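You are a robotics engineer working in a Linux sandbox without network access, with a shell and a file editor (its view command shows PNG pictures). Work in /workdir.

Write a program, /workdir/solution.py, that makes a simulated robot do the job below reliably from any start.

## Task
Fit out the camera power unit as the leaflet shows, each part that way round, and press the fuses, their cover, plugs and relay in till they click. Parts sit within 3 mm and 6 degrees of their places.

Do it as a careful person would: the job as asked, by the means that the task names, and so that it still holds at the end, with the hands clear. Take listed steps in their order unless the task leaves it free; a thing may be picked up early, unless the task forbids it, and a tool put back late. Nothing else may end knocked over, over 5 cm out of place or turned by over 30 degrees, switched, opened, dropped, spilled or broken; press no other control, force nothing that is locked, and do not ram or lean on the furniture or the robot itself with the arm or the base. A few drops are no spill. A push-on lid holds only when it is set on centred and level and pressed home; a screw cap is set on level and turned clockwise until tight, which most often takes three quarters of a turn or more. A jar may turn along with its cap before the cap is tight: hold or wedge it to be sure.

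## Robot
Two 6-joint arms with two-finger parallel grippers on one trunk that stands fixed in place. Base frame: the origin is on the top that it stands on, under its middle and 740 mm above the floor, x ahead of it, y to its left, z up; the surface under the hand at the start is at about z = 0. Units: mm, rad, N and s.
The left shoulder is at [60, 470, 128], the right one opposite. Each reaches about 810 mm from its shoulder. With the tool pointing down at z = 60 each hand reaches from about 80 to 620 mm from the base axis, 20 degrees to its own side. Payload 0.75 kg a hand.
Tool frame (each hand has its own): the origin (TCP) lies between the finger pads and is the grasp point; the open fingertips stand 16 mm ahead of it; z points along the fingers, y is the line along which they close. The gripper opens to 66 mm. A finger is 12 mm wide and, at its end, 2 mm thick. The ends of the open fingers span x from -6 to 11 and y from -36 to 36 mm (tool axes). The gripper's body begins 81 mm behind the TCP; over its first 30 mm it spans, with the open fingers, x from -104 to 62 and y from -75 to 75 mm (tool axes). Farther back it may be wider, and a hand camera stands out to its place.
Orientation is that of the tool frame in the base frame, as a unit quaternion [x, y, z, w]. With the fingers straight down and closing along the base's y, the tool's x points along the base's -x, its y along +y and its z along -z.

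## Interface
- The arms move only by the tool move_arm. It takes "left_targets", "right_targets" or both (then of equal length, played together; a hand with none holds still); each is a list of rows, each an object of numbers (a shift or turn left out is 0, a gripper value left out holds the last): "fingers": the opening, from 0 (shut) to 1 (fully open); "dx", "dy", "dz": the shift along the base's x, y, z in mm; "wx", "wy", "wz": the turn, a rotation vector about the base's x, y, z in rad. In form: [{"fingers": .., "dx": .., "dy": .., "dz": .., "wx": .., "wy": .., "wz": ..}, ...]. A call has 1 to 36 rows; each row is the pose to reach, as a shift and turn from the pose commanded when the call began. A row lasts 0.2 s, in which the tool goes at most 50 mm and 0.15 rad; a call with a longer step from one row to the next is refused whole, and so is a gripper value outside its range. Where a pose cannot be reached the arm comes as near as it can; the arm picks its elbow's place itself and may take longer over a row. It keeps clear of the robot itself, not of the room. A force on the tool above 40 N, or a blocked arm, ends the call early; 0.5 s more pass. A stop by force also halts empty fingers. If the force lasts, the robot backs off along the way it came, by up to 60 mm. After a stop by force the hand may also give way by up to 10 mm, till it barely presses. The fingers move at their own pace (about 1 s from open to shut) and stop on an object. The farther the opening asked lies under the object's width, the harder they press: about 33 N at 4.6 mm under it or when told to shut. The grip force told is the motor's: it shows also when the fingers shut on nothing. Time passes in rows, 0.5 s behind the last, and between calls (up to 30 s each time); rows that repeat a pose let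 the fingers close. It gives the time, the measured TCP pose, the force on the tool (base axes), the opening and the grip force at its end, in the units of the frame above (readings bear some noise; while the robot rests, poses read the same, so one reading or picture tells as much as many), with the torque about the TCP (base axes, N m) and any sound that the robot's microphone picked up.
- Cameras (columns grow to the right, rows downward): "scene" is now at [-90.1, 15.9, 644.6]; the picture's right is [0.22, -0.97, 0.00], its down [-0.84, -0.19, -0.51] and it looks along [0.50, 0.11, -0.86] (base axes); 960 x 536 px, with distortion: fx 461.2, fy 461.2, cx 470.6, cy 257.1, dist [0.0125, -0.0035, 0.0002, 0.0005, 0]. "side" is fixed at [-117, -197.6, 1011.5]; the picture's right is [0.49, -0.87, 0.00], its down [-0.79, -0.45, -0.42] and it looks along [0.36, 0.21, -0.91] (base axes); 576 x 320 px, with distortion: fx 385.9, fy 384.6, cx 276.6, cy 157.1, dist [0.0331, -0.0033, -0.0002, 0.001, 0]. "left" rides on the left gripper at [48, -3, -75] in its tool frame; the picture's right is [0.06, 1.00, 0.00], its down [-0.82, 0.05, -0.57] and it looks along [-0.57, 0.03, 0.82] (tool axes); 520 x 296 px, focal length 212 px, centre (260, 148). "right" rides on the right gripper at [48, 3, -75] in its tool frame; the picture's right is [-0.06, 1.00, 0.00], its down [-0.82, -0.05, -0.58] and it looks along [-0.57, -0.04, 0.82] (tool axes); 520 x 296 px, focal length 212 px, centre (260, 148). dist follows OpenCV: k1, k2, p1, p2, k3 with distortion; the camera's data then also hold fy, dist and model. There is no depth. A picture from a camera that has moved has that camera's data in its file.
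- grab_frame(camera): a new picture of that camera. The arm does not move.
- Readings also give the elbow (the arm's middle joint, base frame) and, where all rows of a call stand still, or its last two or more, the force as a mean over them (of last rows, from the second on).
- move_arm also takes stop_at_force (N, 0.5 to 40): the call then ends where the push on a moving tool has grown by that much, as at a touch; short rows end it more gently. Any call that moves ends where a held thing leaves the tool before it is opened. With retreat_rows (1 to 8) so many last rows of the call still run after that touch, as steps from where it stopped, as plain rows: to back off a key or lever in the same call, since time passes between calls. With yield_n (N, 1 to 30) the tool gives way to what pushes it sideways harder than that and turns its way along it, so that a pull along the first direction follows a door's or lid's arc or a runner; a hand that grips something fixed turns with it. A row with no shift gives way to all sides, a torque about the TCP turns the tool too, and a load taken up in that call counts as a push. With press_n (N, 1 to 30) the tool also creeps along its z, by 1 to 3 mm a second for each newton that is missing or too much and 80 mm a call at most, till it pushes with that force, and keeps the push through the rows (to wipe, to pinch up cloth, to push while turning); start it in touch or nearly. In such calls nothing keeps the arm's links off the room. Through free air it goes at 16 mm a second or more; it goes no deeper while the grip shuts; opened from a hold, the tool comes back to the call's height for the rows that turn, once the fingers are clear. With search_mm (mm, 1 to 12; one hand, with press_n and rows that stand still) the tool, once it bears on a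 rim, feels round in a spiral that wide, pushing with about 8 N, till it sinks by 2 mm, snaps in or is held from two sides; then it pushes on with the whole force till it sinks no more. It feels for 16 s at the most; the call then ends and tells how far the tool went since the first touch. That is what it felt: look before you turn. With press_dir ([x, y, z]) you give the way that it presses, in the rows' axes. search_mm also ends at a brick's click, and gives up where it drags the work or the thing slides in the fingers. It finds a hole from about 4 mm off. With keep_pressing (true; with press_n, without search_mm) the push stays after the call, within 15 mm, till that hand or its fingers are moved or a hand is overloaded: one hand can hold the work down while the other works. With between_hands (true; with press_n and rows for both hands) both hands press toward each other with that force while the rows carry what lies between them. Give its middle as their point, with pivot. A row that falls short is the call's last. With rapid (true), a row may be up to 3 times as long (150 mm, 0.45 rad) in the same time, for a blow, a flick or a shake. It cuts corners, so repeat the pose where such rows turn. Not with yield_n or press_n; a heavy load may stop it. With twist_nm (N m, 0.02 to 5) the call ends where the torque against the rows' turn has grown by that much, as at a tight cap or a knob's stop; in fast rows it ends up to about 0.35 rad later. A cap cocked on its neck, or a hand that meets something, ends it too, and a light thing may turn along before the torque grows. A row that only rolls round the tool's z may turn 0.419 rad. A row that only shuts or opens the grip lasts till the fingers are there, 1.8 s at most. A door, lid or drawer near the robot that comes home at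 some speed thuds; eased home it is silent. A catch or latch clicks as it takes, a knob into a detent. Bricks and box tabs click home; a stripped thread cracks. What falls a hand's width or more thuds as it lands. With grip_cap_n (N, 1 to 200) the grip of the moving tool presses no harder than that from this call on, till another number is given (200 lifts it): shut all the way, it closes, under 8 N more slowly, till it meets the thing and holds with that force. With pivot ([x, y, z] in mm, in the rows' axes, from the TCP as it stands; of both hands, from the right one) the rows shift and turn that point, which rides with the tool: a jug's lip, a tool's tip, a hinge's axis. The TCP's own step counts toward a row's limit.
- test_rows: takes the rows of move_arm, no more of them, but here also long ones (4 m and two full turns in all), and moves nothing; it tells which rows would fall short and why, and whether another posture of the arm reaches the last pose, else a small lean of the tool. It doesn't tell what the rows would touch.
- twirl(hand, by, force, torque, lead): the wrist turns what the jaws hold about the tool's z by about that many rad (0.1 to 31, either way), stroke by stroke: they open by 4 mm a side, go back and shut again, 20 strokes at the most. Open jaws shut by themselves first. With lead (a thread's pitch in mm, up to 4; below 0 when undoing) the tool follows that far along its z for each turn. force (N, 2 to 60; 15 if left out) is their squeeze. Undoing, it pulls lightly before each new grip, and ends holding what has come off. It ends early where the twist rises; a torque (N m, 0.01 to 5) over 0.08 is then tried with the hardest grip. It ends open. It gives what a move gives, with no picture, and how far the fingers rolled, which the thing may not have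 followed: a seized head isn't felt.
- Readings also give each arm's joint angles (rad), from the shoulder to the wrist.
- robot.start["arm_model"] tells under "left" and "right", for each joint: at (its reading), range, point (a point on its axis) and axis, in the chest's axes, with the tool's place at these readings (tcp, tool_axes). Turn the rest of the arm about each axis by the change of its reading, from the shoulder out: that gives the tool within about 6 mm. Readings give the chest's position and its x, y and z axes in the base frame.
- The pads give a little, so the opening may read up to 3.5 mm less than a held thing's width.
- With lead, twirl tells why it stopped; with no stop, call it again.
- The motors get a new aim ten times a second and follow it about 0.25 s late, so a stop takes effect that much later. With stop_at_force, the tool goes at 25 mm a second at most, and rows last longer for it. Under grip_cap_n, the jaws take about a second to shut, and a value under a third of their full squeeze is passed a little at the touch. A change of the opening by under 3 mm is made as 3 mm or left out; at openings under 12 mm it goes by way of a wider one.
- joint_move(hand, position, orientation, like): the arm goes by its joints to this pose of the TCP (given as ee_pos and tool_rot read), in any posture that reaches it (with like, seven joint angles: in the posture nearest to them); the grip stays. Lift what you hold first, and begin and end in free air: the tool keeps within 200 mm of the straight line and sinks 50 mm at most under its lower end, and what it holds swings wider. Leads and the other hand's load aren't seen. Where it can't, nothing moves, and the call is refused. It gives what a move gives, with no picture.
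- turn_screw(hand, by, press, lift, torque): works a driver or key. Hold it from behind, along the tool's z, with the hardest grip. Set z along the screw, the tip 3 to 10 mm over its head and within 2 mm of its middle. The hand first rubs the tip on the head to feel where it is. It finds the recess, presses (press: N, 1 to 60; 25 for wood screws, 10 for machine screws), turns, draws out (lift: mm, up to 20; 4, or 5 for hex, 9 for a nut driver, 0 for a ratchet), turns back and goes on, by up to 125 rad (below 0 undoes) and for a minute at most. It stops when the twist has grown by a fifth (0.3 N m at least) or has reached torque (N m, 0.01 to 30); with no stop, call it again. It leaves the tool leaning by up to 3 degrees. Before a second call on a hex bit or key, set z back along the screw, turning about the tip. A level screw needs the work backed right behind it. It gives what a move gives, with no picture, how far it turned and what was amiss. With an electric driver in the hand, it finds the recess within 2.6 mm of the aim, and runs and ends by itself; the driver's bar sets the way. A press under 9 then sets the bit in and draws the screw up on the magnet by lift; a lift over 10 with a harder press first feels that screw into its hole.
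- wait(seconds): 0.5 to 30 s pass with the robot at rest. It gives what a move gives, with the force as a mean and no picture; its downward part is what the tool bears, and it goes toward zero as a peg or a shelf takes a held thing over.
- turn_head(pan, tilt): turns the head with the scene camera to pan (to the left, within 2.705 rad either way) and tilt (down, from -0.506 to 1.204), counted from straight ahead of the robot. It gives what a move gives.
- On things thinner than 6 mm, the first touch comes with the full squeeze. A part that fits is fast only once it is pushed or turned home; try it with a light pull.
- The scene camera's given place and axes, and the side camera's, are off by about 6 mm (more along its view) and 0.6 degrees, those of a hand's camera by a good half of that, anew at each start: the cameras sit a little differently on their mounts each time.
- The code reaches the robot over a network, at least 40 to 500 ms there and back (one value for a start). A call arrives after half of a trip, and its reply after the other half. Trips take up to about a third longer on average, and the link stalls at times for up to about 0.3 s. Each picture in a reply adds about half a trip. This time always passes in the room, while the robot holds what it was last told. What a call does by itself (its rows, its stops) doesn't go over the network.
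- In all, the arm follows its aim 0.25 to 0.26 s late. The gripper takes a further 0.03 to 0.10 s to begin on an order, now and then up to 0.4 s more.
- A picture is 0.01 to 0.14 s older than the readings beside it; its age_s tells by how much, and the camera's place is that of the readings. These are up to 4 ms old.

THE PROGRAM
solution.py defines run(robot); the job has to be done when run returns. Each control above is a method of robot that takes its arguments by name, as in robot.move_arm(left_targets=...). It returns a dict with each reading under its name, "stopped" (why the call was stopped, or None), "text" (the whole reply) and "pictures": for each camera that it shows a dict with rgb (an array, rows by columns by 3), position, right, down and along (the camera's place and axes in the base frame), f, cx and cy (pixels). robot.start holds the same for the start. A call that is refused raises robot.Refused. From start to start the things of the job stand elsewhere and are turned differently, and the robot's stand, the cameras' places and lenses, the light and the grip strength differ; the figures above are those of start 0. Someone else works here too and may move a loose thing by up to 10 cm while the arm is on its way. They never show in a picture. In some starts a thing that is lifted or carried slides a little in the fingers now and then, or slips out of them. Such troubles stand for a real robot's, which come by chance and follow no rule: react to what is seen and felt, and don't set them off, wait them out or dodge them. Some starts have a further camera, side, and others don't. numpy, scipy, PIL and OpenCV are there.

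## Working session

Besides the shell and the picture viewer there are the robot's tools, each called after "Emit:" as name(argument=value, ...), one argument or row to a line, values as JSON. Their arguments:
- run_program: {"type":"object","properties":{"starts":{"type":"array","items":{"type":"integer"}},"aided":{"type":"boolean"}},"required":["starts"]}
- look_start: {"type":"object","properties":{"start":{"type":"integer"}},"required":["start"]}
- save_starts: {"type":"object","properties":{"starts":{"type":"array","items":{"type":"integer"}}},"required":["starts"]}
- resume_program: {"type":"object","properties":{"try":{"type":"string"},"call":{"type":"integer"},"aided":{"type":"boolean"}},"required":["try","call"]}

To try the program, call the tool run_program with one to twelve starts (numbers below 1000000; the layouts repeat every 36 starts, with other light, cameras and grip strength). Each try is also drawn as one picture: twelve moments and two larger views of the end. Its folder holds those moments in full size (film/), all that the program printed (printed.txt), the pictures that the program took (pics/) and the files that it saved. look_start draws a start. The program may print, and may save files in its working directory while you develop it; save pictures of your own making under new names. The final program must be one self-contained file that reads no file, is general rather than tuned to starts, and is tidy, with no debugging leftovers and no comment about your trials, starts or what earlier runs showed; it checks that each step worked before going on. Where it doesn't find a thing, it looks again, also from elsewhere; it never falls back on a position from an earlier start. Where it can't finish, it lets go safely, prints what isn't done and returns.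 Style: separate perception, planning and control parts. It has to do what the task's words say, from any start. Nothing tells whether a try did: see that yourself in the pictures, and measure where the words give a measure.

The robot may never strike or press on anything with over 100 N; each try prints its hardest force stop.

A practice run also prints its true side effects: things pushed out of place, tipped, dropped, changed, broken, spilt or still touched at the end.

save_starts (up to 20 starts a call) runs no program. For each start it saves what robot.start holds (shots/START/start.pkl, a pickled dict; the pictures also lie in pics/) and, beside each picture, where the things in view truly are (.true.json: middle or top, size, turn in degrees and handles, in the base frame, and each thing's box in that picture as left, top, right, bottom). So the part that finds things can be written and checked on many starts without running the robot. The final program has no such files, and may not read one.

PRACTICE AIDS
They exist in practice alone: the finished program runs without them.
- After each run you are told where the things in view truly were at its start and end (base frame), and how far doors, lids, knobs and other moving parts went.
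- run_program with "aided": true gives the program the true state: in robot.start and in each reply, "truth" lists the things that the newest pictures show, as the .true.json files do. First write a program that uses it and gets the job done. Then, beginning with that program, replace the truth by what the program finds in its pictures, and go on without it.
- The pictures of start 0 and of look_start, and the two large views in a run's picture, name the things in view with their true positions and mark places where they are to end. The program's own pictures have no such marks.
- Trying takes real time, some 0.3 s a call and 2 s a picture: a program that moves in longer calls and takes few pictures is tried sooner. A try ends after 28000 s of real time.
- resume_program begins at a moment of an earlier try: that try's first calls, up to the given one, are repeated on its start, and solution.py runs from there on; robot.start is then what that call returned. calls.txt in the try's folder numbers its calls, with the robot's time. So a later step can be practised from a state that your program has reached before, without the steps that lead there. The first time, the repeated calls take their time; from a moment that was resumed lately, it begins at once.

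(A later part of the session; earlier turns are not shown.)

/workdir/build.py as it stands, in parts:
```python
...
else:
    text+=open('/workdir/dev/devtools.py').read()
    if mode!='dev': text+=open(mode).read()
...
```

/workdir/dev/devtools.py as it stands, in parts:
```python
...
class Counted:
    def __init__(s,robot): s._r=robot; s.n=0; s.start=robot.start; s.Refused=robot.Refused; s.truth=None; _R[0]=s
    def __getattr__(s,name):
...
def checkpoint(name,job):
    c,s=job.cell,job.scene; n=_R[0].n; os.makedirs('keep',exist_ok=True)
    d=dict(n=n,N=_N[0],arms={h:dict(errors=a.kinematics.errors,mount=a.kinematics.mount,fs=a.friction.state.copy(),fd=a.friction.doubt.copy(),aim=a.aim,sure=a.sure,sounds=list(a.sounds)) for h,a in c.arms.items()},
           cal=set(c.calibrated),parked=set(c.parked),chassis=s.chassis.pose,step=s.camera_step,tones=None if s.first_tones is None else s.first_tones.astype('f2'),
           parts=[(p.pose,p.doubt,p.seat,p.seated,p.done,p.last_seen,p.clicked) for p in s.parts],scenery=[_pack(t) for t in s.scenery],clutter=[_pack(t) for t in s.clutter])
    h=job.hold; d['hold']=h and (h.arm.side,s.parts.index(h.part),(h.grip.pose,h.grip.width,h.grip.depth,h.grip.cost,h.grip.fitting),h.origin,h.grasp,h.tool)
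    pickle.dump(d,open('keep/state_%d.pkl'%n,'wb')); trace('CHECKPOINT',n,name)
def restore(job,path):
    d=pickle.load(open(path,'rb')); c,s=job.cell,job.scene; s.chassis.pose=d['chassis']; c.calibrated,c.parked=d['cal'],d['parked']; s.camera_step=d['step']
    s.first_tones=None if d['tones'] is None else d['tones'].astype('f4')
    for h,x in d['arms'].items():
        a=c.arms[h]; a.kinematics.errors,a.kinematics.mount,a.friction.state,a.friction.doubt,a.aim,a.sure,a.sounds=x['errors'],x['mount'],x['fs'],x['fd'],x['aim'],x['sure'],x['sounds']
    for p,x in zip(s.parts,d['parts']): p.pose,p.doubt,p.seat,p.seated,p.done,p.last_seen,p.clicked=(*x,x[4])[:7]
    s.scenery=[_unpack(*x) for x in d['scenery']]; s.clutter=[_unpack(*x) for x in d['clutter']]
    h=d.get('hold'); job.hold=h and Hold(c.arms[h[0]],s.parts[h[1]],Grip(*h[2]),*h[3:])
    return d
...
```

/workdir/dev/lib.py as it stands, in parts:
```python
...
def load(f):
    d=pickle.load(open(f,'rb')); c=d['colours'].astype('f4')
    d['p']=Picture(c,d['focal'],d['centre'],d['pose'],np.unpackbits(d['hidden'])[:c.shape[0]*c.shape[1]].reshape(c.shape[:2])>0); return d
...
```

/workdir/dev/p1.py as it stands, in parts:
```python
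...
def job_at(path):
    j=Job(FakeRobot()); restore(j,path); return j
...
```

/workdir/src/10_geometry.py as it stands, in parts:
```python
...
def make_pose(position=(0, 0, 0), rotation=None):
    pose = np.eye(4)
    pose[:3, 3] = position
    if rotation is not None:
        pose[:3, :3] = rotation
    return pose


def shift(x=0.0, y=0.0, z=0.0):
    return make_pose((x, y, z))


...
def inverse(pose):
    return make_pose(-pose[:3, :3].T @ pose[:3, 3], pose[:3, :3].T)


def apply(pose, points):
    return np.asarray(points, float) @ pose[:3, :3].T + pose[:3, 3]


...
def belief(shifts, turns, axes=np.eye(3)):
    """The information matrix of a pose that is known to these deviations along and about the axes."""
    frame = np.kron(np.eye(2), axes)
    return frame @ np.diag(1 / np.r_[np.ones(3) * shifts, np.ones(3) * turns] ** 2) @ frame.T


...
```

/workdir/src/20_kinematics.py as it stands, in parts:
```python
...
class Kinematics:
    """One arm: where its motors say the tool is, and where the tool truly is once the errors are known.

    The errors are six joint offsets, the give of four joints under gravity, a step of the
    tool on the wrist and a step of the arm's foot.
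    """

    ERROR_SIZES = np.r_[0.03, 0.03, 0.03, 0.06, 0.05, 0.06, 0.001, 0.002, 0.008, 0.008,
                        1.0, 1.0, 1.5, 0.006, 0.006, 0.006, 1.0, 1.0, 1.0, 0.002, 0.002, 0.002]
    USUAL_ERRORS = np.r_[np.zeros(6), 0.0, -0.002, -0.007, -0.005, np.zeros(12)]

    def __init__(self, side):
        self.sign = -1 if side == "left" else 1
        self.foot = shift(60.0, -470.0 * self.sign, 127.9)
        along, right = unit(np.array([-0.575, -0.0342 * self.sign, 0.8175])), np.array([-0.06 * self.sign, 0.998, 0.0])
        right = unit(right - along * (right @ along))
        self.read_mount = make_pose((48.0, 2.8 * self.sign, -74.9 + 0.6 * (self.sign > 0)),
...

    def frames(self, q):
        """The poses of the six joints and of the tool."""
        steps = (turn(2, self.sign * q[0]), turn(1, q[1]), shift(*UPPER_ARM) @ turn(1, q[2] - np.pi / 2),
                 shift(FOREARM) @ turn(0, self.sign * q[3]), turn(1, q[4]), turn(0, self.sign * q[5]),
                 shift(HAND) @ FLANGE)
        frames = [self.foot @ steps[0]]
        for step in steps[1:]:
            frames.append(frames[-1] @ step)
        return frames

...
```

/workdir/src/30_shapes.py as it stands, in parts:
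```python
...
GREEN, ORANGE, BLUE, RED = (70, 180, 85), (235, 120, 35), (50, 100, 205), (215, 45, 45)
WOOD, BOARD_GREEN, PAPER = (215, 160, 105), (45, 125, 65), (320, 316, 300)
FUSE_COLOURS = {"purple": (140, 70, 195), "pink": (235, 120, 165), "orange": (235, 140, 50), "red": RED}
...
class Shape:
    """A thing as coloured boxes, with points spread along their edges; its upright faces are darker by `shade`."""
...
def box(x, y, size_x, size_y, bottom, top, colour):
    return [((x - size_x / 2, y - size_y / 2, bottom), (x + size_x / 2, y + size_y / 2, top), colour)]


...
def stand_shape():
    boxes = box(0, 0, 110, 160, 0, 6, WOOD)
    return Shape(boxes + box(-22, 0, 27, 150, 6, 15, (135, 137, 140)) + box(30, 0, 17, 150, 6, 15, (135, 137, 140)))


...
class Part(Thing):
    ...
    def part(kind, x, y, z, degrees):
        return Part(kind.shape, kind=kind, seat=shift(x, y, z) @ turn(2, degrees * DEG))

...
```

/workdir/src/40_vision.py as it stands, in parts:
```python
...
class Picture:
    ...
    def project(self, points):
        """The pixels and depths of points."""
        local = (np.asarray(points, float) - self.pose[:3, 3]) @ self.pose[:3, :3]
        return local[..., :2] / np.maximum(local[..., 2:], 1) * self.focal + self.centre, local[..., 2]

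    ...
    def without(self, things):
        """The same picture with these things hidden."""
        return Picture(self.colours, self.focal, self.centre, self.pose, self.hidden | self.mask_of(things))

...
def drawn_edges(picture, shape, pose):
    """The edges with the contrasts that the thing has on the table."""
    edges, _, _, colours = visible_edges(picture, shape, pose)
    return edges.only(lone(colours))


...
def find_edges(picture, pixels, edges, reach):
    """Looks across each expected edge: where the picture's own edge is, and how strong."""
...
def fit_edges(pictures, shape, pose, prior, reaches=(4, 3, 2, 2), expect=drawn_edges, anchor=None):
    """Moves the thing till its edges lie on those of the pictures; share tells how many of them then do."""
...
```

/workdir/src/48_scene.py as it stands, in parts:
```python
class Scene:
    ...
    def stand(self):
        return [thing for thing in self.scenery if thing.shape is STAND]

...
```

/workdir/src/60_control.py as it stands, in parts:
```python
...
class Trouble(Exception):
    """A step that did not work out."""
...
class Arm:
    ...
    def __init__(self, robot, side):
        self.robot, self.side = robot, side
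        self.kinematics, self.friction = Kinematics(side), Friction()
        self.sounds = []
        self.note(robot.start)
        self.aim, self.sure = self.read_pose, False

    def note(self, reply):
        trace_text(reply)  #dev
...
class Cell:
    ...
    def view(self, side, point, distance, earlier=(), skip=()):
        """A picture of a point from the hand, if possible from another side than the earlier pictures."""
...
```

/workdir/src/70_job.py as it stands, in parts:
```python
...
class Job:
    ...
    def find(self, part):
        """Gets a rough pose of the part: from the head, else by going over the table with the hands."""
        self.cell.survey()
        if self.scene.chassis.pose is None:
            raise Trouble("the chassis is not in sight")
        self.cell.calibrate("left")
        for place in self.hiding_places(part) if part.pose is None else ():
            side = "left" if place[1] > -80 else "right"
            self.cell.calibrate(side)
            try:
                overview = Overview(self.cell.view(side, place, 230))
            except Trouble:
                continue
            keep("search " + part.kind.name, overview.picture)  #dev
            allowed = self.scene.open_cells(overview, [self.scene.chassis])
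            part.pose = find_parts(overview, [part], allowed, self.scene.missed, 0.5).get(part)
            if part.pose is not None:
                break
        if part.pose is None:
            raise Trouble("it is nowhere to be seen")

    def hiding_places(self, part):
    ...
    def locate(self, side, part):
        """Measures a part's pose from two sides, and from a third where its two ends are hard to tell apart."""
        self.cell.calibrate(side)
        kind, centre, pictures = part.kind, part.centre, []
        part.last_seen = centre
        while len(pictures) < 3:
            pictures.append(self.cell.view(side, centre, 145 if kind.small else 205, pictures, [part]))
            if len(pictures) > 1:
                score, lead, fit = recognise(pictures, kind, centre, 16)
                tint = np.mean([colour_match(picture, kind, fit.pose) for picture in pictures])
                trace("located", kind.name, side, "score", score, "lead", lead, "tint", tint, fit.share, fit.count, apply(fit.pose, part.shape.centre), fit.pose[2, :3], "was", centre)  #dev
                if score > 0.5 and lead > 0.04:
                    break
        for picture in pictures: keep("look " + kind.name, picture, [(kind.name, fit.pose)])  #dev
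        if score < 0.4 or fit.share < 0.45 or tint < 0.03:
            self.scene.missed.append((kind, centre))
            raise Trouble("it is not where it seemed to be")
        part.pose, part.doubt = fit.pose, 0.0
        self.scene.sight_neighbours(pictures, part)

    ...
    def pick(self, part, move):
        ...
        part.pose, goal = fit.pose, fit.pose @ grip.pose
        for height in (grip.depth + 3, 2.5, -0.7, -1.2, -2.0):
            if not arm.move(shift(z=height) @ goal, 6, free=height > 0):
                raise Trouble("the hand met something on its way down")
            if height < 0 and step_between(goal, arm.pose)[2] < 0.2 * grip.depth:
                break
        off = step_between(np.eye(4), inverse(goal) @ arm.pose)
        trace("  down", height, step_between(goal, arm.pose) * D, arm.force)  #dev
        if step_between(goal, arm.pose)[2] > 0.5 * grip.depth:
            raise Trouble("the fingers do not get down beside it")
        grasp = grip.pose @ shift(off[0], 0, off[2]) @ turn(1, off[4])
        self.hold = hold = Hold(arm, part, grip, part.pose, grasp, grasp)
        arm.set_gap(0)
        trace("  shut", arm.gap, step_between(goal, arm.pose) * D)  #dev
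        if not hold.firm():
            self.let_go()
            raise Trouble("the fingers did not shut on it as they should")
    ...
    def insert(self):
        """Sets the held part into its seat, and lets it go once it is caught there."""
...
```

View /workdir/view/a.png

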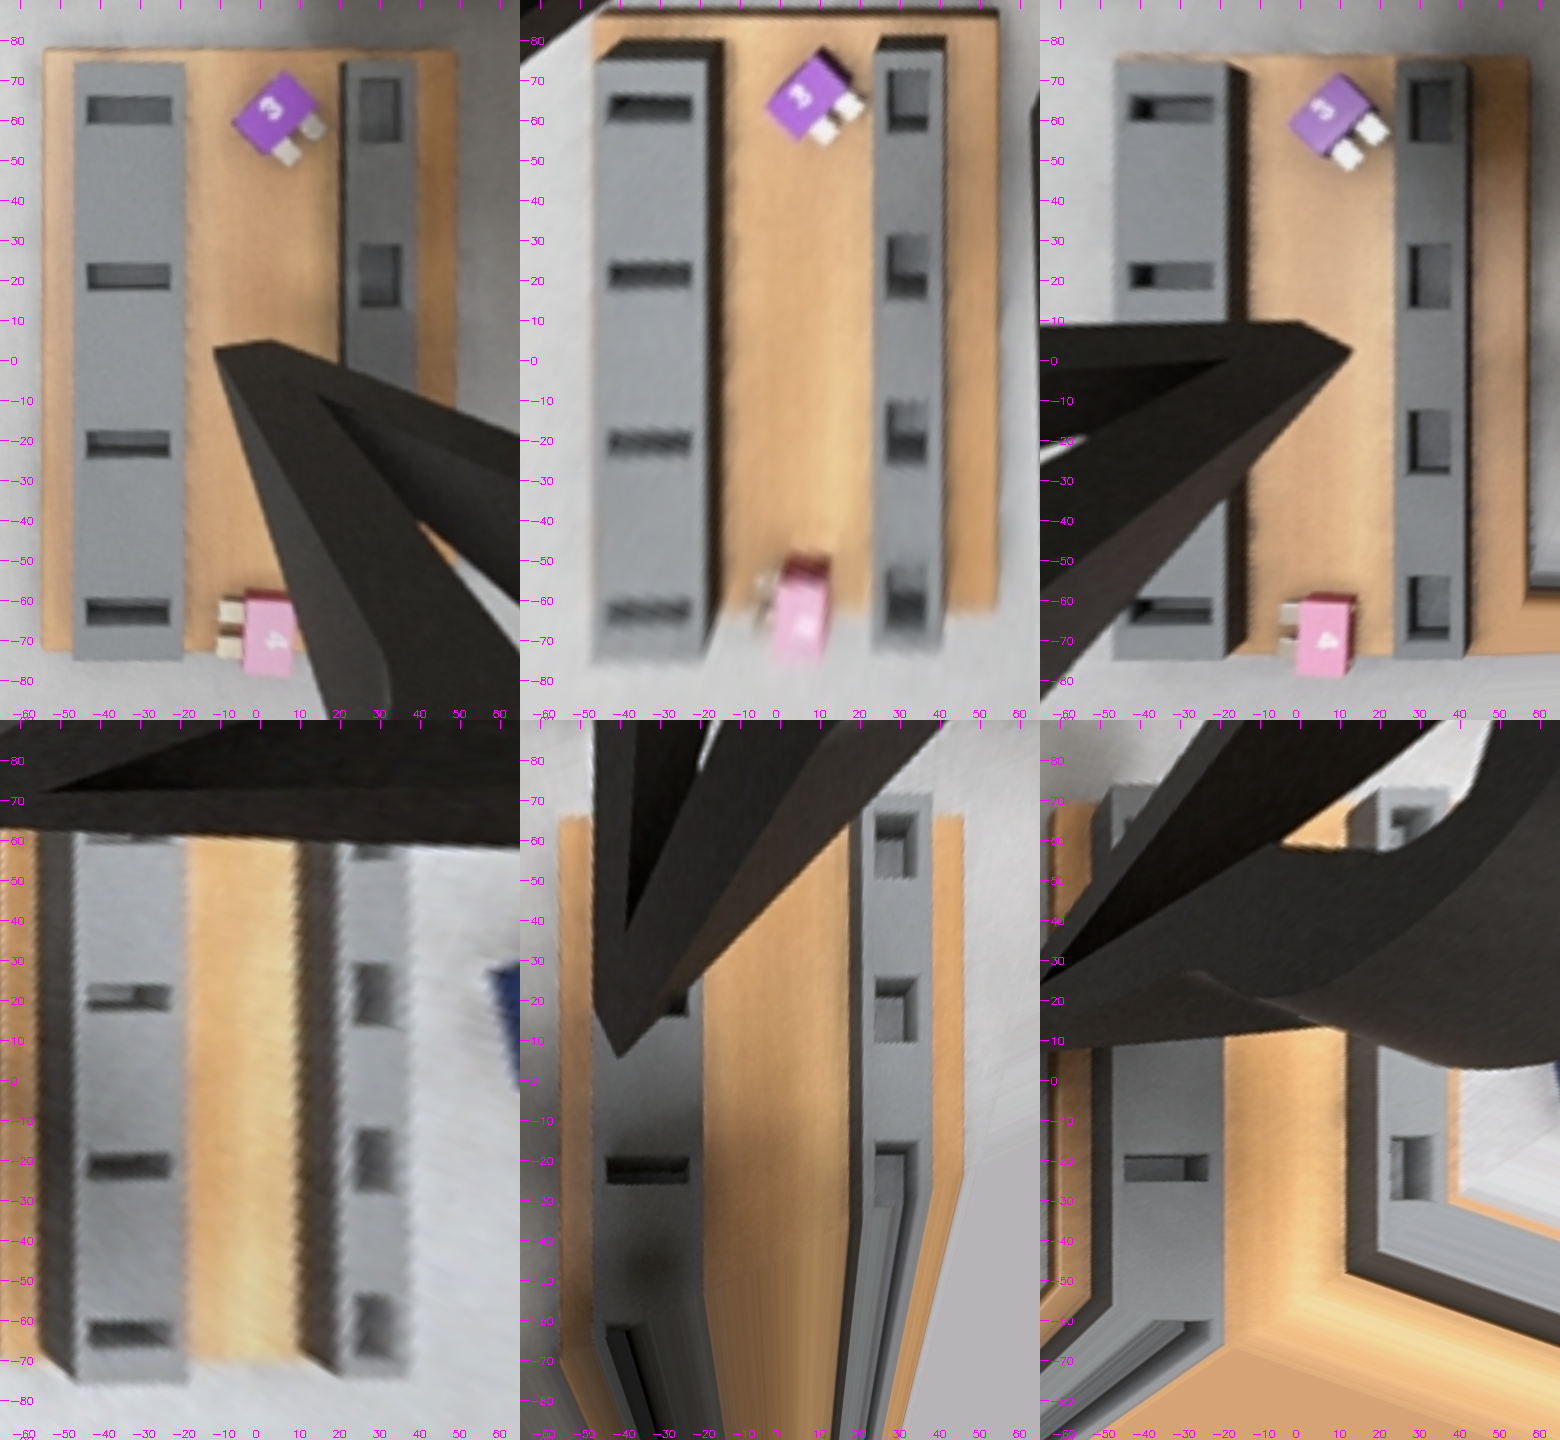

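```bash
cd /workdir && cat > dev/p3.py <<'E'
from p1 import *
from scipy.optimize import minimize
sets=[]
for run,state,pats in (('023_start5',122,['*look_purple*']),('023_start3',325,['073*','074*','075*'])):
    j=job_at('runs/%s/keep/state_%d.pkl'%(run,state)); st=j.scene.stand()[0]
    fs=[f for p in pats for f in sorted(glob.glob('runs/%s/keep/%s'%(run,p)))[:3]]
    sets.append(([load(f)['p'].without([p for p in j.scene.parts if p.pose is not None]) for f in fs],st.pose))
def shape(v): return Shape(box(0,0,110,160,0,6,WOOD)+box(v[0],0,v[1],v[6],6,v[2],(135,137,140))+box(v[3],0,v[4],v[6],6,v[5],(135,137,140)))
def cost(v,show=False):
    sh=shape(v); c=[]
    for ps,T in sets:
        for p in ps:
            fit=fit_edges([p],sh,T,belief(3,.01),(4,3,2)); e=drawn_edges(p,sh,fit.pose); px=p.project(apply(fit.pose,e.points))[0]; u,s=find_edges(p,px,e,3)
            c.append(np.mean(np.log1p((np.sum((u-px)*e.normals,1)/.5)**2)))
            if show: print(fit.share,fit.count)
    return np.mean(c)
v=np.array([-32.7,27.6,15,31.5,17.6,13,150.])
for _ in range(2):
  for i in range(7):
    xs=np.array([-1,-.5,0,.5,1]); cs=[cost(v+np.eye(7)[i]*x) for x in xs]; a=np.polyfit(xs,cs,2); v[i]+=np.clip(-a[1]/2/max(a[0],1e-3),-1,1)
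  print(v,cost(v))
cost(v,True)
E
python3 dev/p3.py; cat src/46_survey.py
```

```text
[-32.47  27.76  14.93  32.5   18.    12.22 150.83] 0.28703093707105837
[-32.25  27.95  14.76  32.22  17.99  12.65 151.18] 0.25649457617403165
0.9873417721518988 78
0.9387755102040817 92
0.9431818181818182 83
0.8765432098765432 71
0.9830508474576272 58
0.9696969696969697 32


CELL = 2.0
GROUND = np.stack(np.meshgrid(np.arange(-70, 760, CELL), np.arange(-640, 700, CELL), 3.0, indexing="ij"), -1)[:, :, 0]
INSIDE = (np.indices((5, 5, 5)).reshape(3, -1).T + 0.7) / 5.4


def blurred(image, millimetres):
    image = np.asarray(image, "f4")
    if millimetres < 16:
        return cv2.GaussianBlur(image, (0, 0), millimetres / CELL)
    small = cv2.resize(image, None, fx=0.25, fy=0.25, interpolation=cv2.INTER_AREA)
    return cv2.resize(cv2.GaussianBlur(small, (0, 0), millimetres / CELL / 4), image.shape[1::-1])


def grown(mask, millimetres):
    """A mask widened, or with a negative width narrowed."""
    disc = cv2.getStructuringElement(cv2.MORPH_ELLIPSE, (2 * round(abs(millimetres) / CELL) + 1,) * 2)
    return (cv2.dilate if millimetres > 0 else cv2.erode)(mask.astype("u1"), disc) > 0


def patches(mask, least_area):
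    """The connected pieces of a mask, the largest first."""
    _, labels, stats, _ = cv2.connectedComponentsWithStats(mask.astype("u1"))
    areas = stats[1:, cv2.CC_STAT_AREA] * CELL ** 2
    return [labels == label + 1 for label in np.argsort(-areas) if areas[label] >= least_area]


def hull(mask):
    return cv2.fillConvexPoly(np.zeros(mask.shape, "u1"), cv2.convexHull(cv2.findNonZero(mask.astype("u1"))), 1) > 0


def tones(colours):
    """Colours as the logarithm of brightness and two chromas that don't change with the light."""
    bright = np.maximum(colours[..., :1], 0) + 3
    return np.concatenate([np.log(bright), colours[..., 1:] / bright], -1)


class Overview:
    """A picture spread out over the table, each cell with its tone relative to the bare table round it."""

    def __init__(self, picture):
        self.picture, self.pixels = picture, picture.project(GROUND)[0]
        self.seen = picture.shows(GROUND, 10)
        tone = tones(blurred(picture.sample(self.pixels), 1.2))
        smooth = blurred(tone, 2.0)
        near = self.seen & (abs(GROUND[..., 0] - 250) < 250) & (abs(GROUND[..., 1]) < 420)
        grey = near & (np.linalg.norm(smooth[..., 1:], axis=2) < 0.25)
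        table = np.median(smooth[grey], axis=0) if grey.any() else np.zeros(3)
        grain = blurred(abs(tone[..., 0] - blurred(tone[..., 0], 4.0)), 3.0)
        even = self.seen & (grain < 0.012 + 2.5 * np.median(grain[grey if grey.any() else ...]))
        for step in range(6):
            self.bare = (even if step else even & near) & np.all(abs(smooth - table) < (0.25, 0.06, 0.06), axis=2)
            self.bare = grown(grown(self.bare, -4), 4)
            weight = self.bare[..., None]
            table = np.dstack([(blurred(smooth[..., i] * self.bare, width) + 1e-3 * np.broadcast_to(table, tone.shape)[..., i])
                               / (blurred(weight, width) + 1e-3) for i, width in enumerate((30, 120, 120))])
        self.tone = tone - table

    def covered(self, things, margin=3):
        """The cells that these things stand on or hide."""
        return self.picture.sample(self.pixels, self.picture.mask_of(things, margin).astype("f4")) > 0.5

    def filled(self, shape, pose):
        """The share of a thing's place where something other than the bare table shows."""
        points = apply(pose, shape.low[0] + (shape.high[0] - shape.low[0]) * INSIDE)
        cells = (self.picture.point_at(self.picture.project(points)[0], GROUND[0, 0, 2]) - GROUND[0, 0])[:, 1::-1] / CELL
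        return 1 - self.picture.sample(cells, self.bare.astype("f4")).mean()

    def coloured(self, colour, spread=0.22):
        """How much each cell has of a colour, about 1 at the most; a grey goes by darkness alone."""
        wanted = tones(OPPONENT @ colour)
        strength, chroma = np.linalg.norm(wanted[1:]), np.linalg.norm(self.tone[..., 1:], axis=2)
        dark = np.clip(-self.tone[..., 0] / 0.7, 0, 1) * self.seen
        if strength < 0.1:
            return dark ** 2 * (chroma < 0.12)
        off = np.arccos(np.clip(self.tone[..., 1:] @ wanted[1:] / (strength * chroma + 1e-6), -1, 1))
        amount = np.exp(-0.5 * (off / spread) ** 2) * np.minimum(chroma / strength, strength / (chroma + 1e-6)) * self.seen
        return amount if strength > 0.4 else amount * np.minimum(2 * dark, 1)

    def seeds(self, kind, allowed, count):
        """The places that stand out most by the colour of a kind of part, long stripes aside."""
        size = kind.shape.high[kind.marker] - kind.shape.low[kind.marker]
        amount, length = blurred(self.coloured(kind.colour), 2.0), int((1.3 * size.max() + 25) / CELL)
        amount -= np.maximum(*(cv2.morphologyEx(amount, cv2.MORPH_OPEN, np.ones(line)) for line in ((1, length), (length, 1))))
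        score = blurred(amount * allowed, np.median(size) / 3.5)
        cells = np.argwhere((score > 0.025) & (score >= cv2.dilate(score, np.ones((int(0.6 * size.max() / CELL) * 2 + 1,) * 2))))
        cells = sorted(map(tuple, cells), key=lambda cell: -score[cell])[:count]
        return [self.picture.point_at(self.pixels[cell], size.min() / 2 if kind.small else kind.shape.centre[2]) for cell in cells]


def colour_match(picture, kind, pose):
    """How well the colour of what lies at this pose suits the kind, from 0 to 1."""
    low, high = kind.shape.low[kind.marker], kind.shape.high[kind.marker]
    pixels = picture.project(apply(pose, low + (high - low) * INSIDE))[0]
    drawn = picture.render(kind.shape, pose, pixels)[1]
    own = np.linalg.norm(tones(drawn)[:, 1:] - tones(OPPONENT @ kind.colour)[1:], axis=1) < 0.15
    seen, wanted = tones(picture.sample(pixels[own | ~own.any()]))[:, 1:], tones(OPPONENT @ kind.colour)[1:]
    seen, strength = np.median(seen, axis=0), np.linalg.norm(wanted)
    along = seen @ unit(wanted)
    misses = (along - 0.7 * strength) / (0.25 * strength + 0.08), np.linalg.norm(seen - along * unit(wanted)) / (0.2 * along + 0.06)
    return float(np.exp(-0.5 * np.sum(np.square(misses))))


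def spot_parts(overview, kind, allowed, count):
    """Where parts of a kind seem to be: (score, pose), the likeliest first."""
    found, marker = [], (kind.shape.low[kind.marker] + kind.shape.high[kind.marker]) / 2
    for seed in overview.seeds(kind, allowed, count):
        poses = [shift(*(seed - apply(pose, marker))[:2]) @ pose for pose in resting_poses(kind, 20 if kind.small else 8, False)]
        for reach in (7,) if kind.small else (45, 15):
            matches = match_looks(overview.picture, kind.shape, poses, reach)
            score, pose = max(((score * overview.filled(kind.shape, pose) ** 0.5, pose) for score, pose in matches),
                              key=lambda match: match[0])
            poses = [pose @ turn(2, yaw * DEG) for yaw in range(-9, 10, 3)]
        found.append((score * colour_match(overview.picture, kind, pose) ** 0.4, pose))
    return found


def find_parts(overview, parts, allowed, missed, least):
    """A pose for as many of the parts as show. The big ones go first, as they bear patches in the small ones' colours.

    A place where a closer look has missed a kind, given as (kind, point), counts for less.
    """
    found = {}
    for small in (False, True):
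        options = []
        for kind in dict.fromkeys(part.kind for part in parts if part.kind.small == small):
            for score, pose in spot_parts(overview, kind, allowed, 3 + sum(part.kind is kind for part in parts)):
                thing = Thing(kind.shape, pose)
                score -= 0.25 * sum(other is kind and np.linalg.norm((thing.centre - point)[:2]) < 18 for other, point in missed)
                options.append((score, kind, thing))
        for score, kind, thing in sorted(options, key=lambda option: -option[0]):
            part = next((part for part in parts if part.kind is kind and part not in found), None)
            apart = [other.shape.distances(apply(inverse(other.pose), [thing.centre]))[0] > 4 for other in found.values()]
            if part is not None and score > least and all(apart):
                found[part] = thing
                thing.score = score  #dev
        allowed = allowed & ~overview.covered(found.values(), 2)
    trace("  spotted", *["%s %d (%d %d)" % (p.kind.name[:4], 100 * t.score, *t.centre[:2]) for p, t in found.items()])  #dev
    return {part: thing.pose for part, thing in found.items()}


LEVEL = belief([8, 8, 0.05], [1e-4, 1e-4, 0.1])


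def find_flat(picture, shape, places, degrees, reach):
    """The pose of a thing that stands level near one of the places, or None."""
    options = [option for place in places for option in
               match_looks(picture, shape, [shift(*place[:2]) @ turn(2, yaw * DEG) for yaw in degrees], reach)]
    score, pose = max(options, key=lambda option: option[0], default=(0.0, None))
    return fit_edges([picture], shape, pose, LEVEL, (5, 4, 3, 2, 2)).pose if score > 0.45 else None


def find_chassis(overview):
    boards = patches(grown(overview.coloured(BOARD_GREEN, 0.3) > 0.3, 4), 6000)
    return find_flat(overview.picture, CHASSIS, [GROUND[board].mean(0) for board in boards[:2]], range(0, 360, 6), 75)


def camera_step(picture, seen, true):
    """How far a fixed camera is off its given place, from a picture that shows the chassis at `seen`."""
    prior = held_at(belief(6, 0.008), picture.pose[:3, 3] - true[:3, 3])
    return true @ inverse(fit_edges([picture], CHASSIS, seen, prior, (3, 2, 2, 2), anchor=true).pose)


def find_boards(overview):
    """The fuse stand, if it is in sight, and the other wooden boards with what they carry."""
    wood = grown(grown(overview.coloured(WOOD, 0.16) > 0.5, -2), 2) & (GROUND[..., 0] < 520) & (GROUND[..., 1] < 400)
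    boards = [hull(grown(grown(board, -10), 10)) for board in patches(grown(grown(wood, 16), -16), 6000)]
    stand = find_flat(overview.picture, STAND, [GROUND[board].mean(0) for board in boards], range(-12, 13, 4), 25)
    things = [] if stand is None else [Thing(STAND, stand, 2.0)]
    for board in boards:
        middle, size, degrees = cv2.minAreaRect(overview.picture.point_at(overview.pixels[board], 8.0)[:, :2].astype("f4"))
        if stand is None or np.linalg.norm(middle - stand[:2, 3]) > 70:
            shape = Shape(box(0, 0, *size, 0, 8, WOOD) + box(0, 0, size[0] - 22, size[1] - 22, 8, 32, WOOD))
            things.append(Thing(shape, shift(*middle) @ turn(2, degrees * DEG), 2.0))
    return things


def find_leaflet(picture):
    pose = shift(520, 130)
    for reach, width, span in ((220, 70, 0), (30, 130, 9), (10, 200, 3)):
        poses = [pose @ turn(2, yaw * DEG) @ LEAFLET_LEAN for yaw in np.unique(np.linspace(-span, span, 7))]
        score, leaning = max(match_looks(picture, LEAFLET, poses, reach, width), key=lambda match: match[0])
        pose = leaning @ inverse(LEAFLET_LEAN)
    return [Thing(LEAFLET, leaning, 6.0)] if score > 0.4 else []


def find_wall(overview):
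    """The wall on the left, where the grey top ends in a warm colour."""
    rows = abs(GROUND[:, 0, 0] - 400) < 200
    warm = (np.median(overview.tone[rows, :, 2], axis=0) > 0.08) & (GROUND[0, :, 1] > 480)
    return [Thing(Shape(box(300, 50, 1500, 100, 0, 900, WOOD)), shift(0, GROUND[0, warm.argmax(), 1]), 8.0)] if warm.any() else []


def find_clutter(overview, known):
    """All else on the table, in strips: what reaches to the far rim stands tall and leans away, the rest lies low."""
    other = grown(grown(overview.seen & ~overview.bare & ~overview.covered(known, 5), -7), 7)
    things = []
    for patch in patches(grown(grown(other, 14), -14), 900):
        boxes, tall = [], patch[-5].any()
        for column in range(0, patch.shape[1], 10):
            near, far = (pick(GROUND[patch[:, column:column + 10].any(1), 0, 0], default=None) for pick in (min, max))
            if near is not None:
                y = GROUND[0, column, 1] + 4.5 * CELL
                boxes += box((near + far) / 2, y, far - near + CELL, 10 * CELL, 0, 90 if tall else 55, BLACK)
                boxes += box(near + 120, y, 120, 10 * CELL, 90, 270, BLACK) * bool(tall)
        things.append(Thing(Shape(boxes, 50), np.eye(4), 4.0))
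    return things
```

```bash
cd /workdir && python3 - <<'E'
import re
def sub(f,a,b):
    s=open(f).read(); assert s.count(a)==1,(f,a,s.count(a)); open(f,'w').write(s.replace(a,b))
sub('src/30_shapes.py',"box(-22, 0, 27, 150, 6, 15, (135, 137, 140)) + box(30, 0, 17, 150, 6, 15, (135, 137, 140))","box(-32, 0, 28, 151, 6, 15, GREY) + box(32, 0, 18, 151, 6, 12.8, GREY)")
sub('src/30_shapes.py',"WOOD, BOARD_GREEN, PAPER = (215, 160, 105), (45, 125, 65), (320, 316, 300)","WOOD, BOARD_GREEN, PAPER, GREY = (215, 160, 105), (45, 125, 65), (320, 316, 300), (135, 137, 140)")
sub('src/20_kinematics.py','''    def frames(self, q):''','''    def note_camera(self, tool, place):
        """Takes in how far the camera's given place stands out along its view."""
        out = apply(inverse(tool @ self.read_mount), place)[2]
        self.mount = self.read_mount = self.read_mount @ shift(z=out * (abs(out) > 1))

    def frames(self, q):''')
sub('src/20_kinematics.py','''1.0, 1.0, 1.5, 0.006, 0.006, 0.006''','''0.6, 0.6, 0.8, 0.006, 0.006, 0.006''')
sub('src/60_control.py','''        self.aim, self.sure = self.read_pose, False

    def note(''','''        if side in robot.start["pictures"]:  #dev
         self.kinematics.note_camera(self.read_pose, robot.start["pictures"][side]["position"])  #dev
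        self.kinematics.note_camera(self.read_pose, robot.start["pictures"][side]["position"])  #final
        self.aim, self.sure = self.read_pose, False

    def note(''')
sub('src/70_job.py',"if score < 0.4 or fit.share < 0.45 or tint < 0.03:","if score < (0.4 if kind.small else 0.25) or fit.share < 0.45 or tint < 0.03:")
sub('src/70_job.py',"if score > 0.5 and lead > 0.04:","if lead > 0.1 or (score > 0.5 and lead > 0.04):")
sub('src/70_job.py','''        if part.pose is None:
            raise Trouble("it is nowhere to be seen")''','''        if part.pose is None:
            self.scene.missed.clear()
            raise Trouble("it is nowhere to be seen")''')
sub('src/70_job.py',"> 0.5 * grip.depth:","> 0.7 * grip.depth:")
sub('dev/devtools.py',"mount=a.kinematics.mount,","mount=a.kinematics.mount,rm=a.kinematics.read_mount,")
sub('dev/devtools.py',"x['aim'],x['sure'],x['sounds']\n","x['aim'],x['sure'],x['sounds']; a.kinematics.read_mount=x.get('rm',a.kinematics.read_mount)\n")
E
cat build.py
```

```text
import sys,glob,re
"""build.py [final | experiment-file]"""
mode=sys.argv[1] if len(sys.argv)>1 else 'dev'
text=''.join(open(f).read() for f in sorted(glob.glob('/workdir/src/[1-8]*.py')))
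if mode=='final':
    text=''.join(l for l in text.splitlines(True) if not l.rstrip().endswith('#dev'))
else:
    text+=open('/workdir/dev/devtools.py').read()
    if mode!='dev': text+=open(mode).read()
open('/workdir/solution.py','w').write(text.rstrip()+'\n'); compile(text,'solution.py','exec'); print(len(text.splitlines()),'lines')
```

```bash
cd /workdir && cat > dev/ed.py <<'E'
def sub(f,a,b):
    f=f if '/' in f else '/workdir/src/'+f
    s=open(f).read(); assert s.count(a)==1,(f,a,s.count(a)); open(f,'w').write(s.replace(a,b))
E
python3 - <<'E'
import sys; sys.path.insert(0,'dev')
from ed import sub
sub('60_control.py','''        if side in robot.start["pictures"]:  #dev
         self.kinematics.note_camera(self.read_pose, robot.start["pictures"][side]["position"])  #dev
        self.kinematics.note_camera(self.read_pose, robot.start["pictures"][side]["position"])  #final
''','''        self.kinematics.note_camera(self.read_pose, robot.start["pictures"][side]["position"])
''')
sub('dev/devtools.py',"s.start=robot.start;","s.start=robot.start if not STATE else dict(robot.start,pictures={h:dict(position=apply(make_pose(robot.start[h+'_ee_pos'],Rotation.from_quat(robot.start[h+'_tool_rot']).as_matrix()),Kinematics(h).read_mount[:3,3])) for h in ('left','right')});")
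E
python3 build.py dev; free -m | head -2
```

```text
2150 lines
               total        used        free      shared  buff/cache   available
Mem:            3984         371        3319          13         528        3613
```

Emit:
run_program(
  starts=[3,5,8,1,2,7],
  aided=true,
)

```text
start 3: the program ran to its end; ended at 1170 s after 497 calls; force stops 0; side effects: none; picture: runs/024_start3/film.png
truly, at the start (base frame, mm): supply module middle [82.0, 257.0, 17.0], turned 82.0 degrees; backup battery middle [358.0, 322.0, 26.0], turned -169.0 degrees; purple fuse middle [172.0, -57.0, 3.0], turned 153.0 degrees; pink fuse middle [455.0, -65.0, 3.0], turned 19.0 degrees; orange fuse middle [381.0, -78.0, 3.0], turned 49.0 degrees; red fuse middle [183.0, -131.0, 3.0], turned 74.0 degrees; output plug middle [146.0, -182.0, 6.0], turned 43.0 degrees; output plug middle [473.0, -109.0, 6.0], turned -3.0 degrees; output plug middle [524.0, -217.0, 6.0], turned -114.0 degrees; output plug middle [485.0, 172.0, 6.0], turned 3.0 degrees; blue relay middle [382.0, -135.0, 14.0], turned 104.0 degrees; fuse cover middle [335.0, 417.0, 14.0], turned -11.0 degrees; fuse stand middle [278.0, -145.0, 8.0], turned -90.0 degrees; leaflet middle [617.0, 177.0, 133.0], turned -91.0 degrees; power unit chassis middle [313.0, 100.0, 11.0], turned -90.0 degrees; sealing ring middle [380.0, -376.0, 18.0], turned -90.0 degrees
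truly, at the end (base frame, mm): supply module middle [370.0, 160.0, 23.0], turned -90.0 degrees; backup battery middle [370.0, 39.0, 32.0], turned -90.0 degrees; purple fuse middle [295.0, 191.0, 27.0], turned -87.0 degrees; pink fuse middle [455.0, -65.0, 3.0], turned 19.0 degrees; orange fuse middle [381.0, -78.0, 3.0], turned 49.0 degrees; red fuse middle [183.0, -131.0, 3.0], turned 74.0 degrees; output plug middle [146.0, -182.0, 6.0], turned 43.0 degrees; output plug middle [473.0, -109.0, 6.0], turned -3.0 degrees; output plug middle [524.0, -217.0, 6.0], turned -114.0 degrees; output plug middle [485.0, 172.0, 6.0], turned 3.0 degrees; blue relay middle [382.0, -135.0, 14.0], turned 104.0 degrees; fuse cover middle [335.0, 417.0, 14.0], turned -11.0 degrees; power board middle [296.0, -464.0, 21.0], turned -90.0 degrees; diode ring middle [380.0, -464.0, 19.0], turned -90.0 degrees; sensor board middle [296.0, -376.0, 23.0], turned -90.0 degrees; ribbed parts board middle [338.0, -420.0, 8.0], turned -90.0 degrees
Not done: purple fuse, pink fuse, orange fuse, red fuse, fuse cover, plug, plug, plug, plug, relay

start 5: the program ran to its end; ended at 1740 s after 776 calls; force stops 0; side effects: none; picture: runs/024_start5/film.png
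truly, at the start (base frame, mm): supply module middle [69.0, 294.0, 17.0], turned 138.0 degrees; backup battery middle [303.0, 410.0, 26.0], turned -122.0 degrees; purple fuse middle [298.0, 21.0, 9.0], turned -48.0 degrees; pink fuse middle [286.0, -111.0, 9.0], turned -175.0 degrees; orange fuse middle [101.0, 15.0, 3.0], turned 167.0 degrees; red fuse middle [450.0, -33.0, 3.0], turned -8.0 degrees; output plug middle [453.0, 380.0, 6.0], turned 34.0 degrees; output plug middle [159.0, 253.0, 6.0], turned 24.0 degrees; output plug middle [60.0, -78.0, 6.0], turned 65.0 degrees; output plug middle [425.0, 10.0, 6.0], turned 171.0 degrees; blue relay middle [470.0, 87.0, 14.0], turned 113.0 degrees; fuse cover middle [386.0, 535.0, 14.0], turned -89.0 degrees; diode ring middle [380.0, -364.0, 19.0], turned -90.0 degrees; power board middle [296.0, -364.0, 21.0], turned -90.0 degrees; ribbed parts board middle [338.0, -320.0, 8.0], turned -90.0 degrees; tail cap middle [403.0, -655.0, 39.0], turned -78.0 degrees
truly, at the end (base frame, mm): supply module middle [369.0, 260.0, 23.0], turned -90.0 degrees; backup battery middle [369.0, 140.0, 32.0], turned -90.0 degrees; purple fuse middle [297.0, 291.0, 22.0], turned -87.0 degrees; pink fuse middle [297.0, 257.0, 22.0], turned 91.0 degrees; orange fuse middle [297.0, 223.0, 22.0], turned 91.0 degrees; red fuse middle [297.0, 190.0, 22.0], turned 91.0 degrees; output plug middle [247.0, 223.0, 24.0], turned 90.0 degrees; output plug middle [247.0, 257.0, 24.0], turned 90.0 degrees; output plug middle [247.0, 189.0, 24.0], turned 90.0 degrees; output plug middle [247.0, 291.0, 24.0], turned 90.0 degrees; blue relay middle [283.0, 125.0, 32.0], turned 179.0 degrees; fuse cover middle [297.0, 240.0, 24.0], turned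 90.0 degrees; power board middle [296.0, -364.0, 21.0], turned -90.0 degrees; diode ring middle [380.0, -364.0, 19.0], turned -90.0 degrees; ribbed parts board middle [338.0, -320.0, 8.0], turned -90.0 degrees; sensor board middle [296.0, -276.0, 23.0], turned -90.0 degrees
All parts are fitted.

start 8: the program ran to its end; ended at 1655 s after 787 calls; force stops 0; side effects: none; picture: runs/024_start8/film.png
truly, at the start (base frame, mm): supply module middle [174.0, 308.0, 17.0], turned 161.0 degrees; backup battery middle [255.0, 427.0, 26.0], turned -123.0 degrees; purple fuse middle [138.0, -20.0, 3.0], turned 97.0 degrees; pink fuse middle [305.0, -275.0, 3.0], turned -3.0 degrees; orange fuse middle [375.0, -215.0, 3.0], turned -73.0 degrees; red fuse middle [175.0, 37.0, 3.0], turned 43.0 degrees; output plug middle [188.0, -216.0, 6.0], turned -170.0 degrees; output plug middle [447.0, -66.0, 6.0], turned 94.0 degrees; output plug middle [455.0, -122.0, 6.0], turned -26.0 degrees; output plug middle [495.0, 87.0, 6.0], turned 19.0 degrees; blue relay middle [371.0, -296.0, 14.0], turned 68.0 degrees; fuse cover middle [478.0, 260.0, 14.0], turned 99.0 degrees; fuse stand middle [278.0, -145.0, 8.0], turned -90.0 degrees; sealing ring middle [380.0, -376.0, 18.0], turned -90.0 degrees; sensor board middle [296.0, -376.0, 23.0], turned -90.0 degrees; power unit chassis middle [313.0, 100.0, 11.0], turned -90.0 degrees
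truly, at the end (base frame, mm): supply module middle [370.0, 160.0, 23.0], turned -90.0 degrees; backup battery middle [369.0, 41.0, 32.0], turned -90.0 degrees; purple fuse middle [297.0, 191.0, 22.0], turned -91.0 degrees; pink fuse middle [297.0, 157.0, 22.0], turned 91.0 degrees; orange fuse middle [297.0, 123.0, 22.0], turned 91.0 degrees; red fuse middle [297.0, 89.0, 22.0], turned 91.0 degrees; output plug middle [247.0, 157.0, 24.0], turned 90.0 degrees; output plug middle [247.0, 123.0, 24.0], turned 90.0 degrees; output plug middle [247.0, 191.0, 24.0], turned 90.0 degrees; output plug middle [247.0, 89.0, 24.0], turned 90.0 degrees; blue relay middle [283.0, 24.0, 31.0], turned 180.0 degrees; fuse cover middle [297.0, 140.0, 24.0], turned -90.0 degrees; power board middle [296.0, -464.0, 21.0], turned -90.0 degrees; diode ring middle [380.0, -464.0, 19.0], turned -90.0 degrees; sensor board middle [296.0, -376.0, 23.0], turned -90.0 degrees; ribbed parts board middle [338.0, -420.0, 8.0], turned -90.0 degrees
All parts are fitted.

start 1: the program ran to its end; ended at 187 s after 74 calls; force stops 0; side effects: none; picture: runs/024_start1/film.png
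truly, at the start (base frame, mm): supply module middle [250.0, 389.0, 17.0], turned 155.0 degrees; backup battery middle [125.0, 2.0, 26.0], turned 4.0 degrees; purple fuse middle [481.0, -242.0, 3.0], turned 131.0 degrees; pink fuse middle [249.0, -210.0, 6.0], turned -84.0 degrees; orange fuse middle [361.0, -206.0, 6.0], turned 1.0 degrees; red fuse middle [424.0, -159.0, 3.0], turned -32.0 degrees; output plug middle [182.0, -187.0, 6.0], turned -123.0 degrees; output plug middle [99.0, -121.0, 6.0], turned -77.0 degrees; output plug middle [163.0, -130.0, 6.0], turned -87.0 degrees; output plug middle [524.0, -204.0, 6.0], turned 21.0 degrees; blue relay middle [503.0, 165.0, 14.0], turned 145.0 degrees; fuse cover middle [419.0, 331.0, 14.0], turned -70.0 degrees; power unit chassis middle [313.0, 100.0, 11.0], turned -90.0 degrees; fuse stand middle [302.0, -126.0, 8.0], turned -91.0 degrees; sealing ring middle [380.0, -376.0, 18.0], turned -90.0 degrees; sensor board middle [296.0, -376.0, 23.0], turned -90.0 degrees
truly, at the end (base frame, mm): supply module middle [363.0, 159.0, 23.0], turned -142.0 degrees; backup battery middle [115.0, 6.0, 26.0], turned 14.0 degrees; purple fuse middle [481.0, -242.0, 3.0], turned 131.0 degrees; pink fuse middle [249.0, -210.0, 6.0], turned -84.0 degrees; orange fuse middle [361.0, -206.0, 6.0], turned 1.0 degrees; red fuse middle [424.0, -159.0, 3.0], turned -32.0 degrees; output plug middle [182.0, -187.0, 6.0], turned -123.0 degrees; output plug middle [99.0, -121.0, 6.0], turned -77.0 degrees; output plug middle [163.0, -130.0, 6.0], turned -87.0 degrees; output plug middle [524.0, -204.0, 6.0], turned 21.0 degrees; blue relay middle [503.0, 165.0, 14.0], turned 145.0 degrees; fuse cover middle [419.0, 331.0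, 14.0], turned -70.0 degrees; power board middle [296.0, -464.0, 21.0], turned -90.0 degrees; diode ring middle [380.0, -464.0, 19.0], turned -90.0 degrees; sensor board middle [296.0, -376.0, 23.0], turned -90.0 degrees; ribbed parts board middle [338.0, -420.0, 8.0], turned -90.0 degrees
Not done: supply, battery, purple fuse, pink fuse, orange fuse, red fuse, fuse cover, plug, plug, plug, plug, relay

start 2: the program ran to its end; ended at 1054 s after 382 calls; force stops 1, the hardest at 42 N; side effects: none; picture: runs/024_start2/film.png
truly, at the start (base frame, mm): supply module middle [238.0, 414.0, 17.0], turned 153.0 degrees; backup battery middle [360.0, 402.0, 26.0], turned -67.0 degrees; purple fuse middle [340.0, -56.0, 6.0], turned 20.0 degrees; pink fuse middle [316.0, -184.0, 3.0], turned 64.0 degrees; orange fuse middle [374.0, 32.0, 3.0], turned -1.0 degrees; red fuse middle [139.0, 158.0, 3.0], turned 98.0 degrees; output plug middle [83.0, -70.0, 6.0], turned 88.0 degrees; output plug middle [70.0, 78.0, 6.0], turned 108.0 degrees; output plug middle [116.0, 258.0, 6.0], turned 17.0 degrees; output plug middle [75.0, 143.0, 6.0], turned -1.0 degrees; blue relay middle [378.0, -122.0, 14.0], turned 174.0 degrees; fuse cover middle [515.0, 535.0, 14.0], turned 142.0 degrees; diode ring middle [380.0, -364.0, 19.0], turned -90.0 degrees; power board middle [296.0, -364.0, 21.0], turned -90.0 degrees; ribbed parts board middle [338.0, -320.0, 8.0], turned -90.0 degrees; tail cap middle [403.0, -655.0, 39.0], turned -78.0 degrees
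truly, at the end (base frame, mm): supply module middle [370.0, 259.0, 23.0], turned -90.0 degrees; backup battery middle [370.0, 140.0, 32.0], turned -90.0 degrees; purple fuse middle [297.0, 287.0, 26.0], turned 91.0 degrees; pink fuse middle [316.0, -184.0, 3.0], turned 64.0 degrees; orange fuse middle [374.0, 32.0, 3.0], turned -1.0 degrees; red fuse middle [139.0, 158.0, 3.0], turned 98.0 degrees; output plug middle [83.0, -70.0, 6.0], turned 88.0 degrees; output plug middle [70.0, 78.0, 6.0], turned 108.0 degrees; output plug middle [116.0, 258.0, 6.0], turned 17.0 degrees; output plug middle [75.0, 143.0, 6.0], turned -1.0 degrees; blue relay middle [378.0, -122.0, 14.0], turned 174.0 degrees; fuse cover middle [515.0, 535.0, 14.0], turned 142.0 degrees; power board middle [296.0, -364.0, 21.0], turned -90.0 degrees; diode ring middle [380.0, -364.0, 19.0], turned -90.0 degrees; ribbed parts board middle [338.0, -320.0, 8.0], turned -90.0 degrees; sensor board middle [296.0, -276.0, 23.0], turned -90.0 degrees
Not done: purple fuse, pink fuse, orange fuse, red fuse, fuse cover, plug, plug, plug, plug, relay

start 7: the program ran to its end; ended at 1072 s after 368 calls; force stops 0; side effects: none; picture: runs/024_start7/film.png
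truly, at the start (base frame, mm): supply module middle [120.0, 273.0, 17.0], turned -107.0 degrees; backup battery middle [418.0, 314.0, 26.0], turned 23.0 degrees; purple fuse middle [318.0, -47.0, 3.0], turned -178.0 degrees; pink fuse middle [367.0, -101.0, 3.0], turned 95.0 degrees; orange fuse middle [191.0, -191.0, 3.0], turned 163.0 degrees; red fuse middle [192.0, -317.0, 3.0], turned -138.0 degrees; output plug middle [419.0, -73.0, 6.0], turned 25.0 degrees; output plug middle [371.0, -62.0, 6.0], turned -26.0 degrees; output plug middle [127.0, -70.0, 6.0], turned 47.0 degrees; output plug middle [265.0, -96.0, 12.0], turned 70.0 degrees; blue relay middle [132.0, -234.0, 14.0], turned -174.0 degrees; fuse cover middle [311.0, 426.0, 14.0], turned -41.0 degrees; power unit chassis middle [313.0, 100.0, 11.0], turned -90.0 degrees; fuse stand middle [258.0, -150.0, 8.0], turned -88.0 degrees; sensor board middle [296.0, -376.0, 23.0], turned -90.0 degrees; sealing ring middle [380.0, -376.0, 18.0], turned -90.0 degrees
truly, at the end (base frame, mm): supply module middle [369.0, 160.0, 23.0], turned -90.0 degrees; backup battery middle [369.0, 41.0, 32.0], turned -90.0 degrees; purple fuse middle [299.0, 192.0, 27.0], turned -90.0 degrees; pink fuse middle [367.0, -101.0, 3.0], turned 95.0 degrees; orange fuse middle [191.0, -191.0, 3.0], turned 163.0 degrees; red fuse middle [192.0, -317.0, 3.0], turned -138.0 degrees; output plug middle [419.0, -73.0, 6.0], turned 25.0 degrees; output plug middle [371.0, -62.0, 6.0], turned -26.0 degrees; output plug middle [127.0, -70.0, 6.0], turned 47.0 degrees; output plug middle [265.0, -96.0, 12.0], turned 70.0 degrees; blue relay middle [132.0, -234.0, 14.0], turned -174.0 degrees; fuse cover middle [311.0, 426.0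, 14.0], turned -41.0 degrees; power board middle [296.0, -464.0, 21.0], turned -90.0 degrees; diode ring middle [380.0, -464.0, 19.0], turned -90.0 degrees; sensor board middle [296.0, -376.0, 23.0], turned -90.0 degrees; ribbed parts board middle [338.0, -420.0, 8.0], turned -90.0 degrees
Not done: purple fuse, pink fuse, orange fuse, red fuse, fuse cover, plug, plug, plug, plug, relay
```

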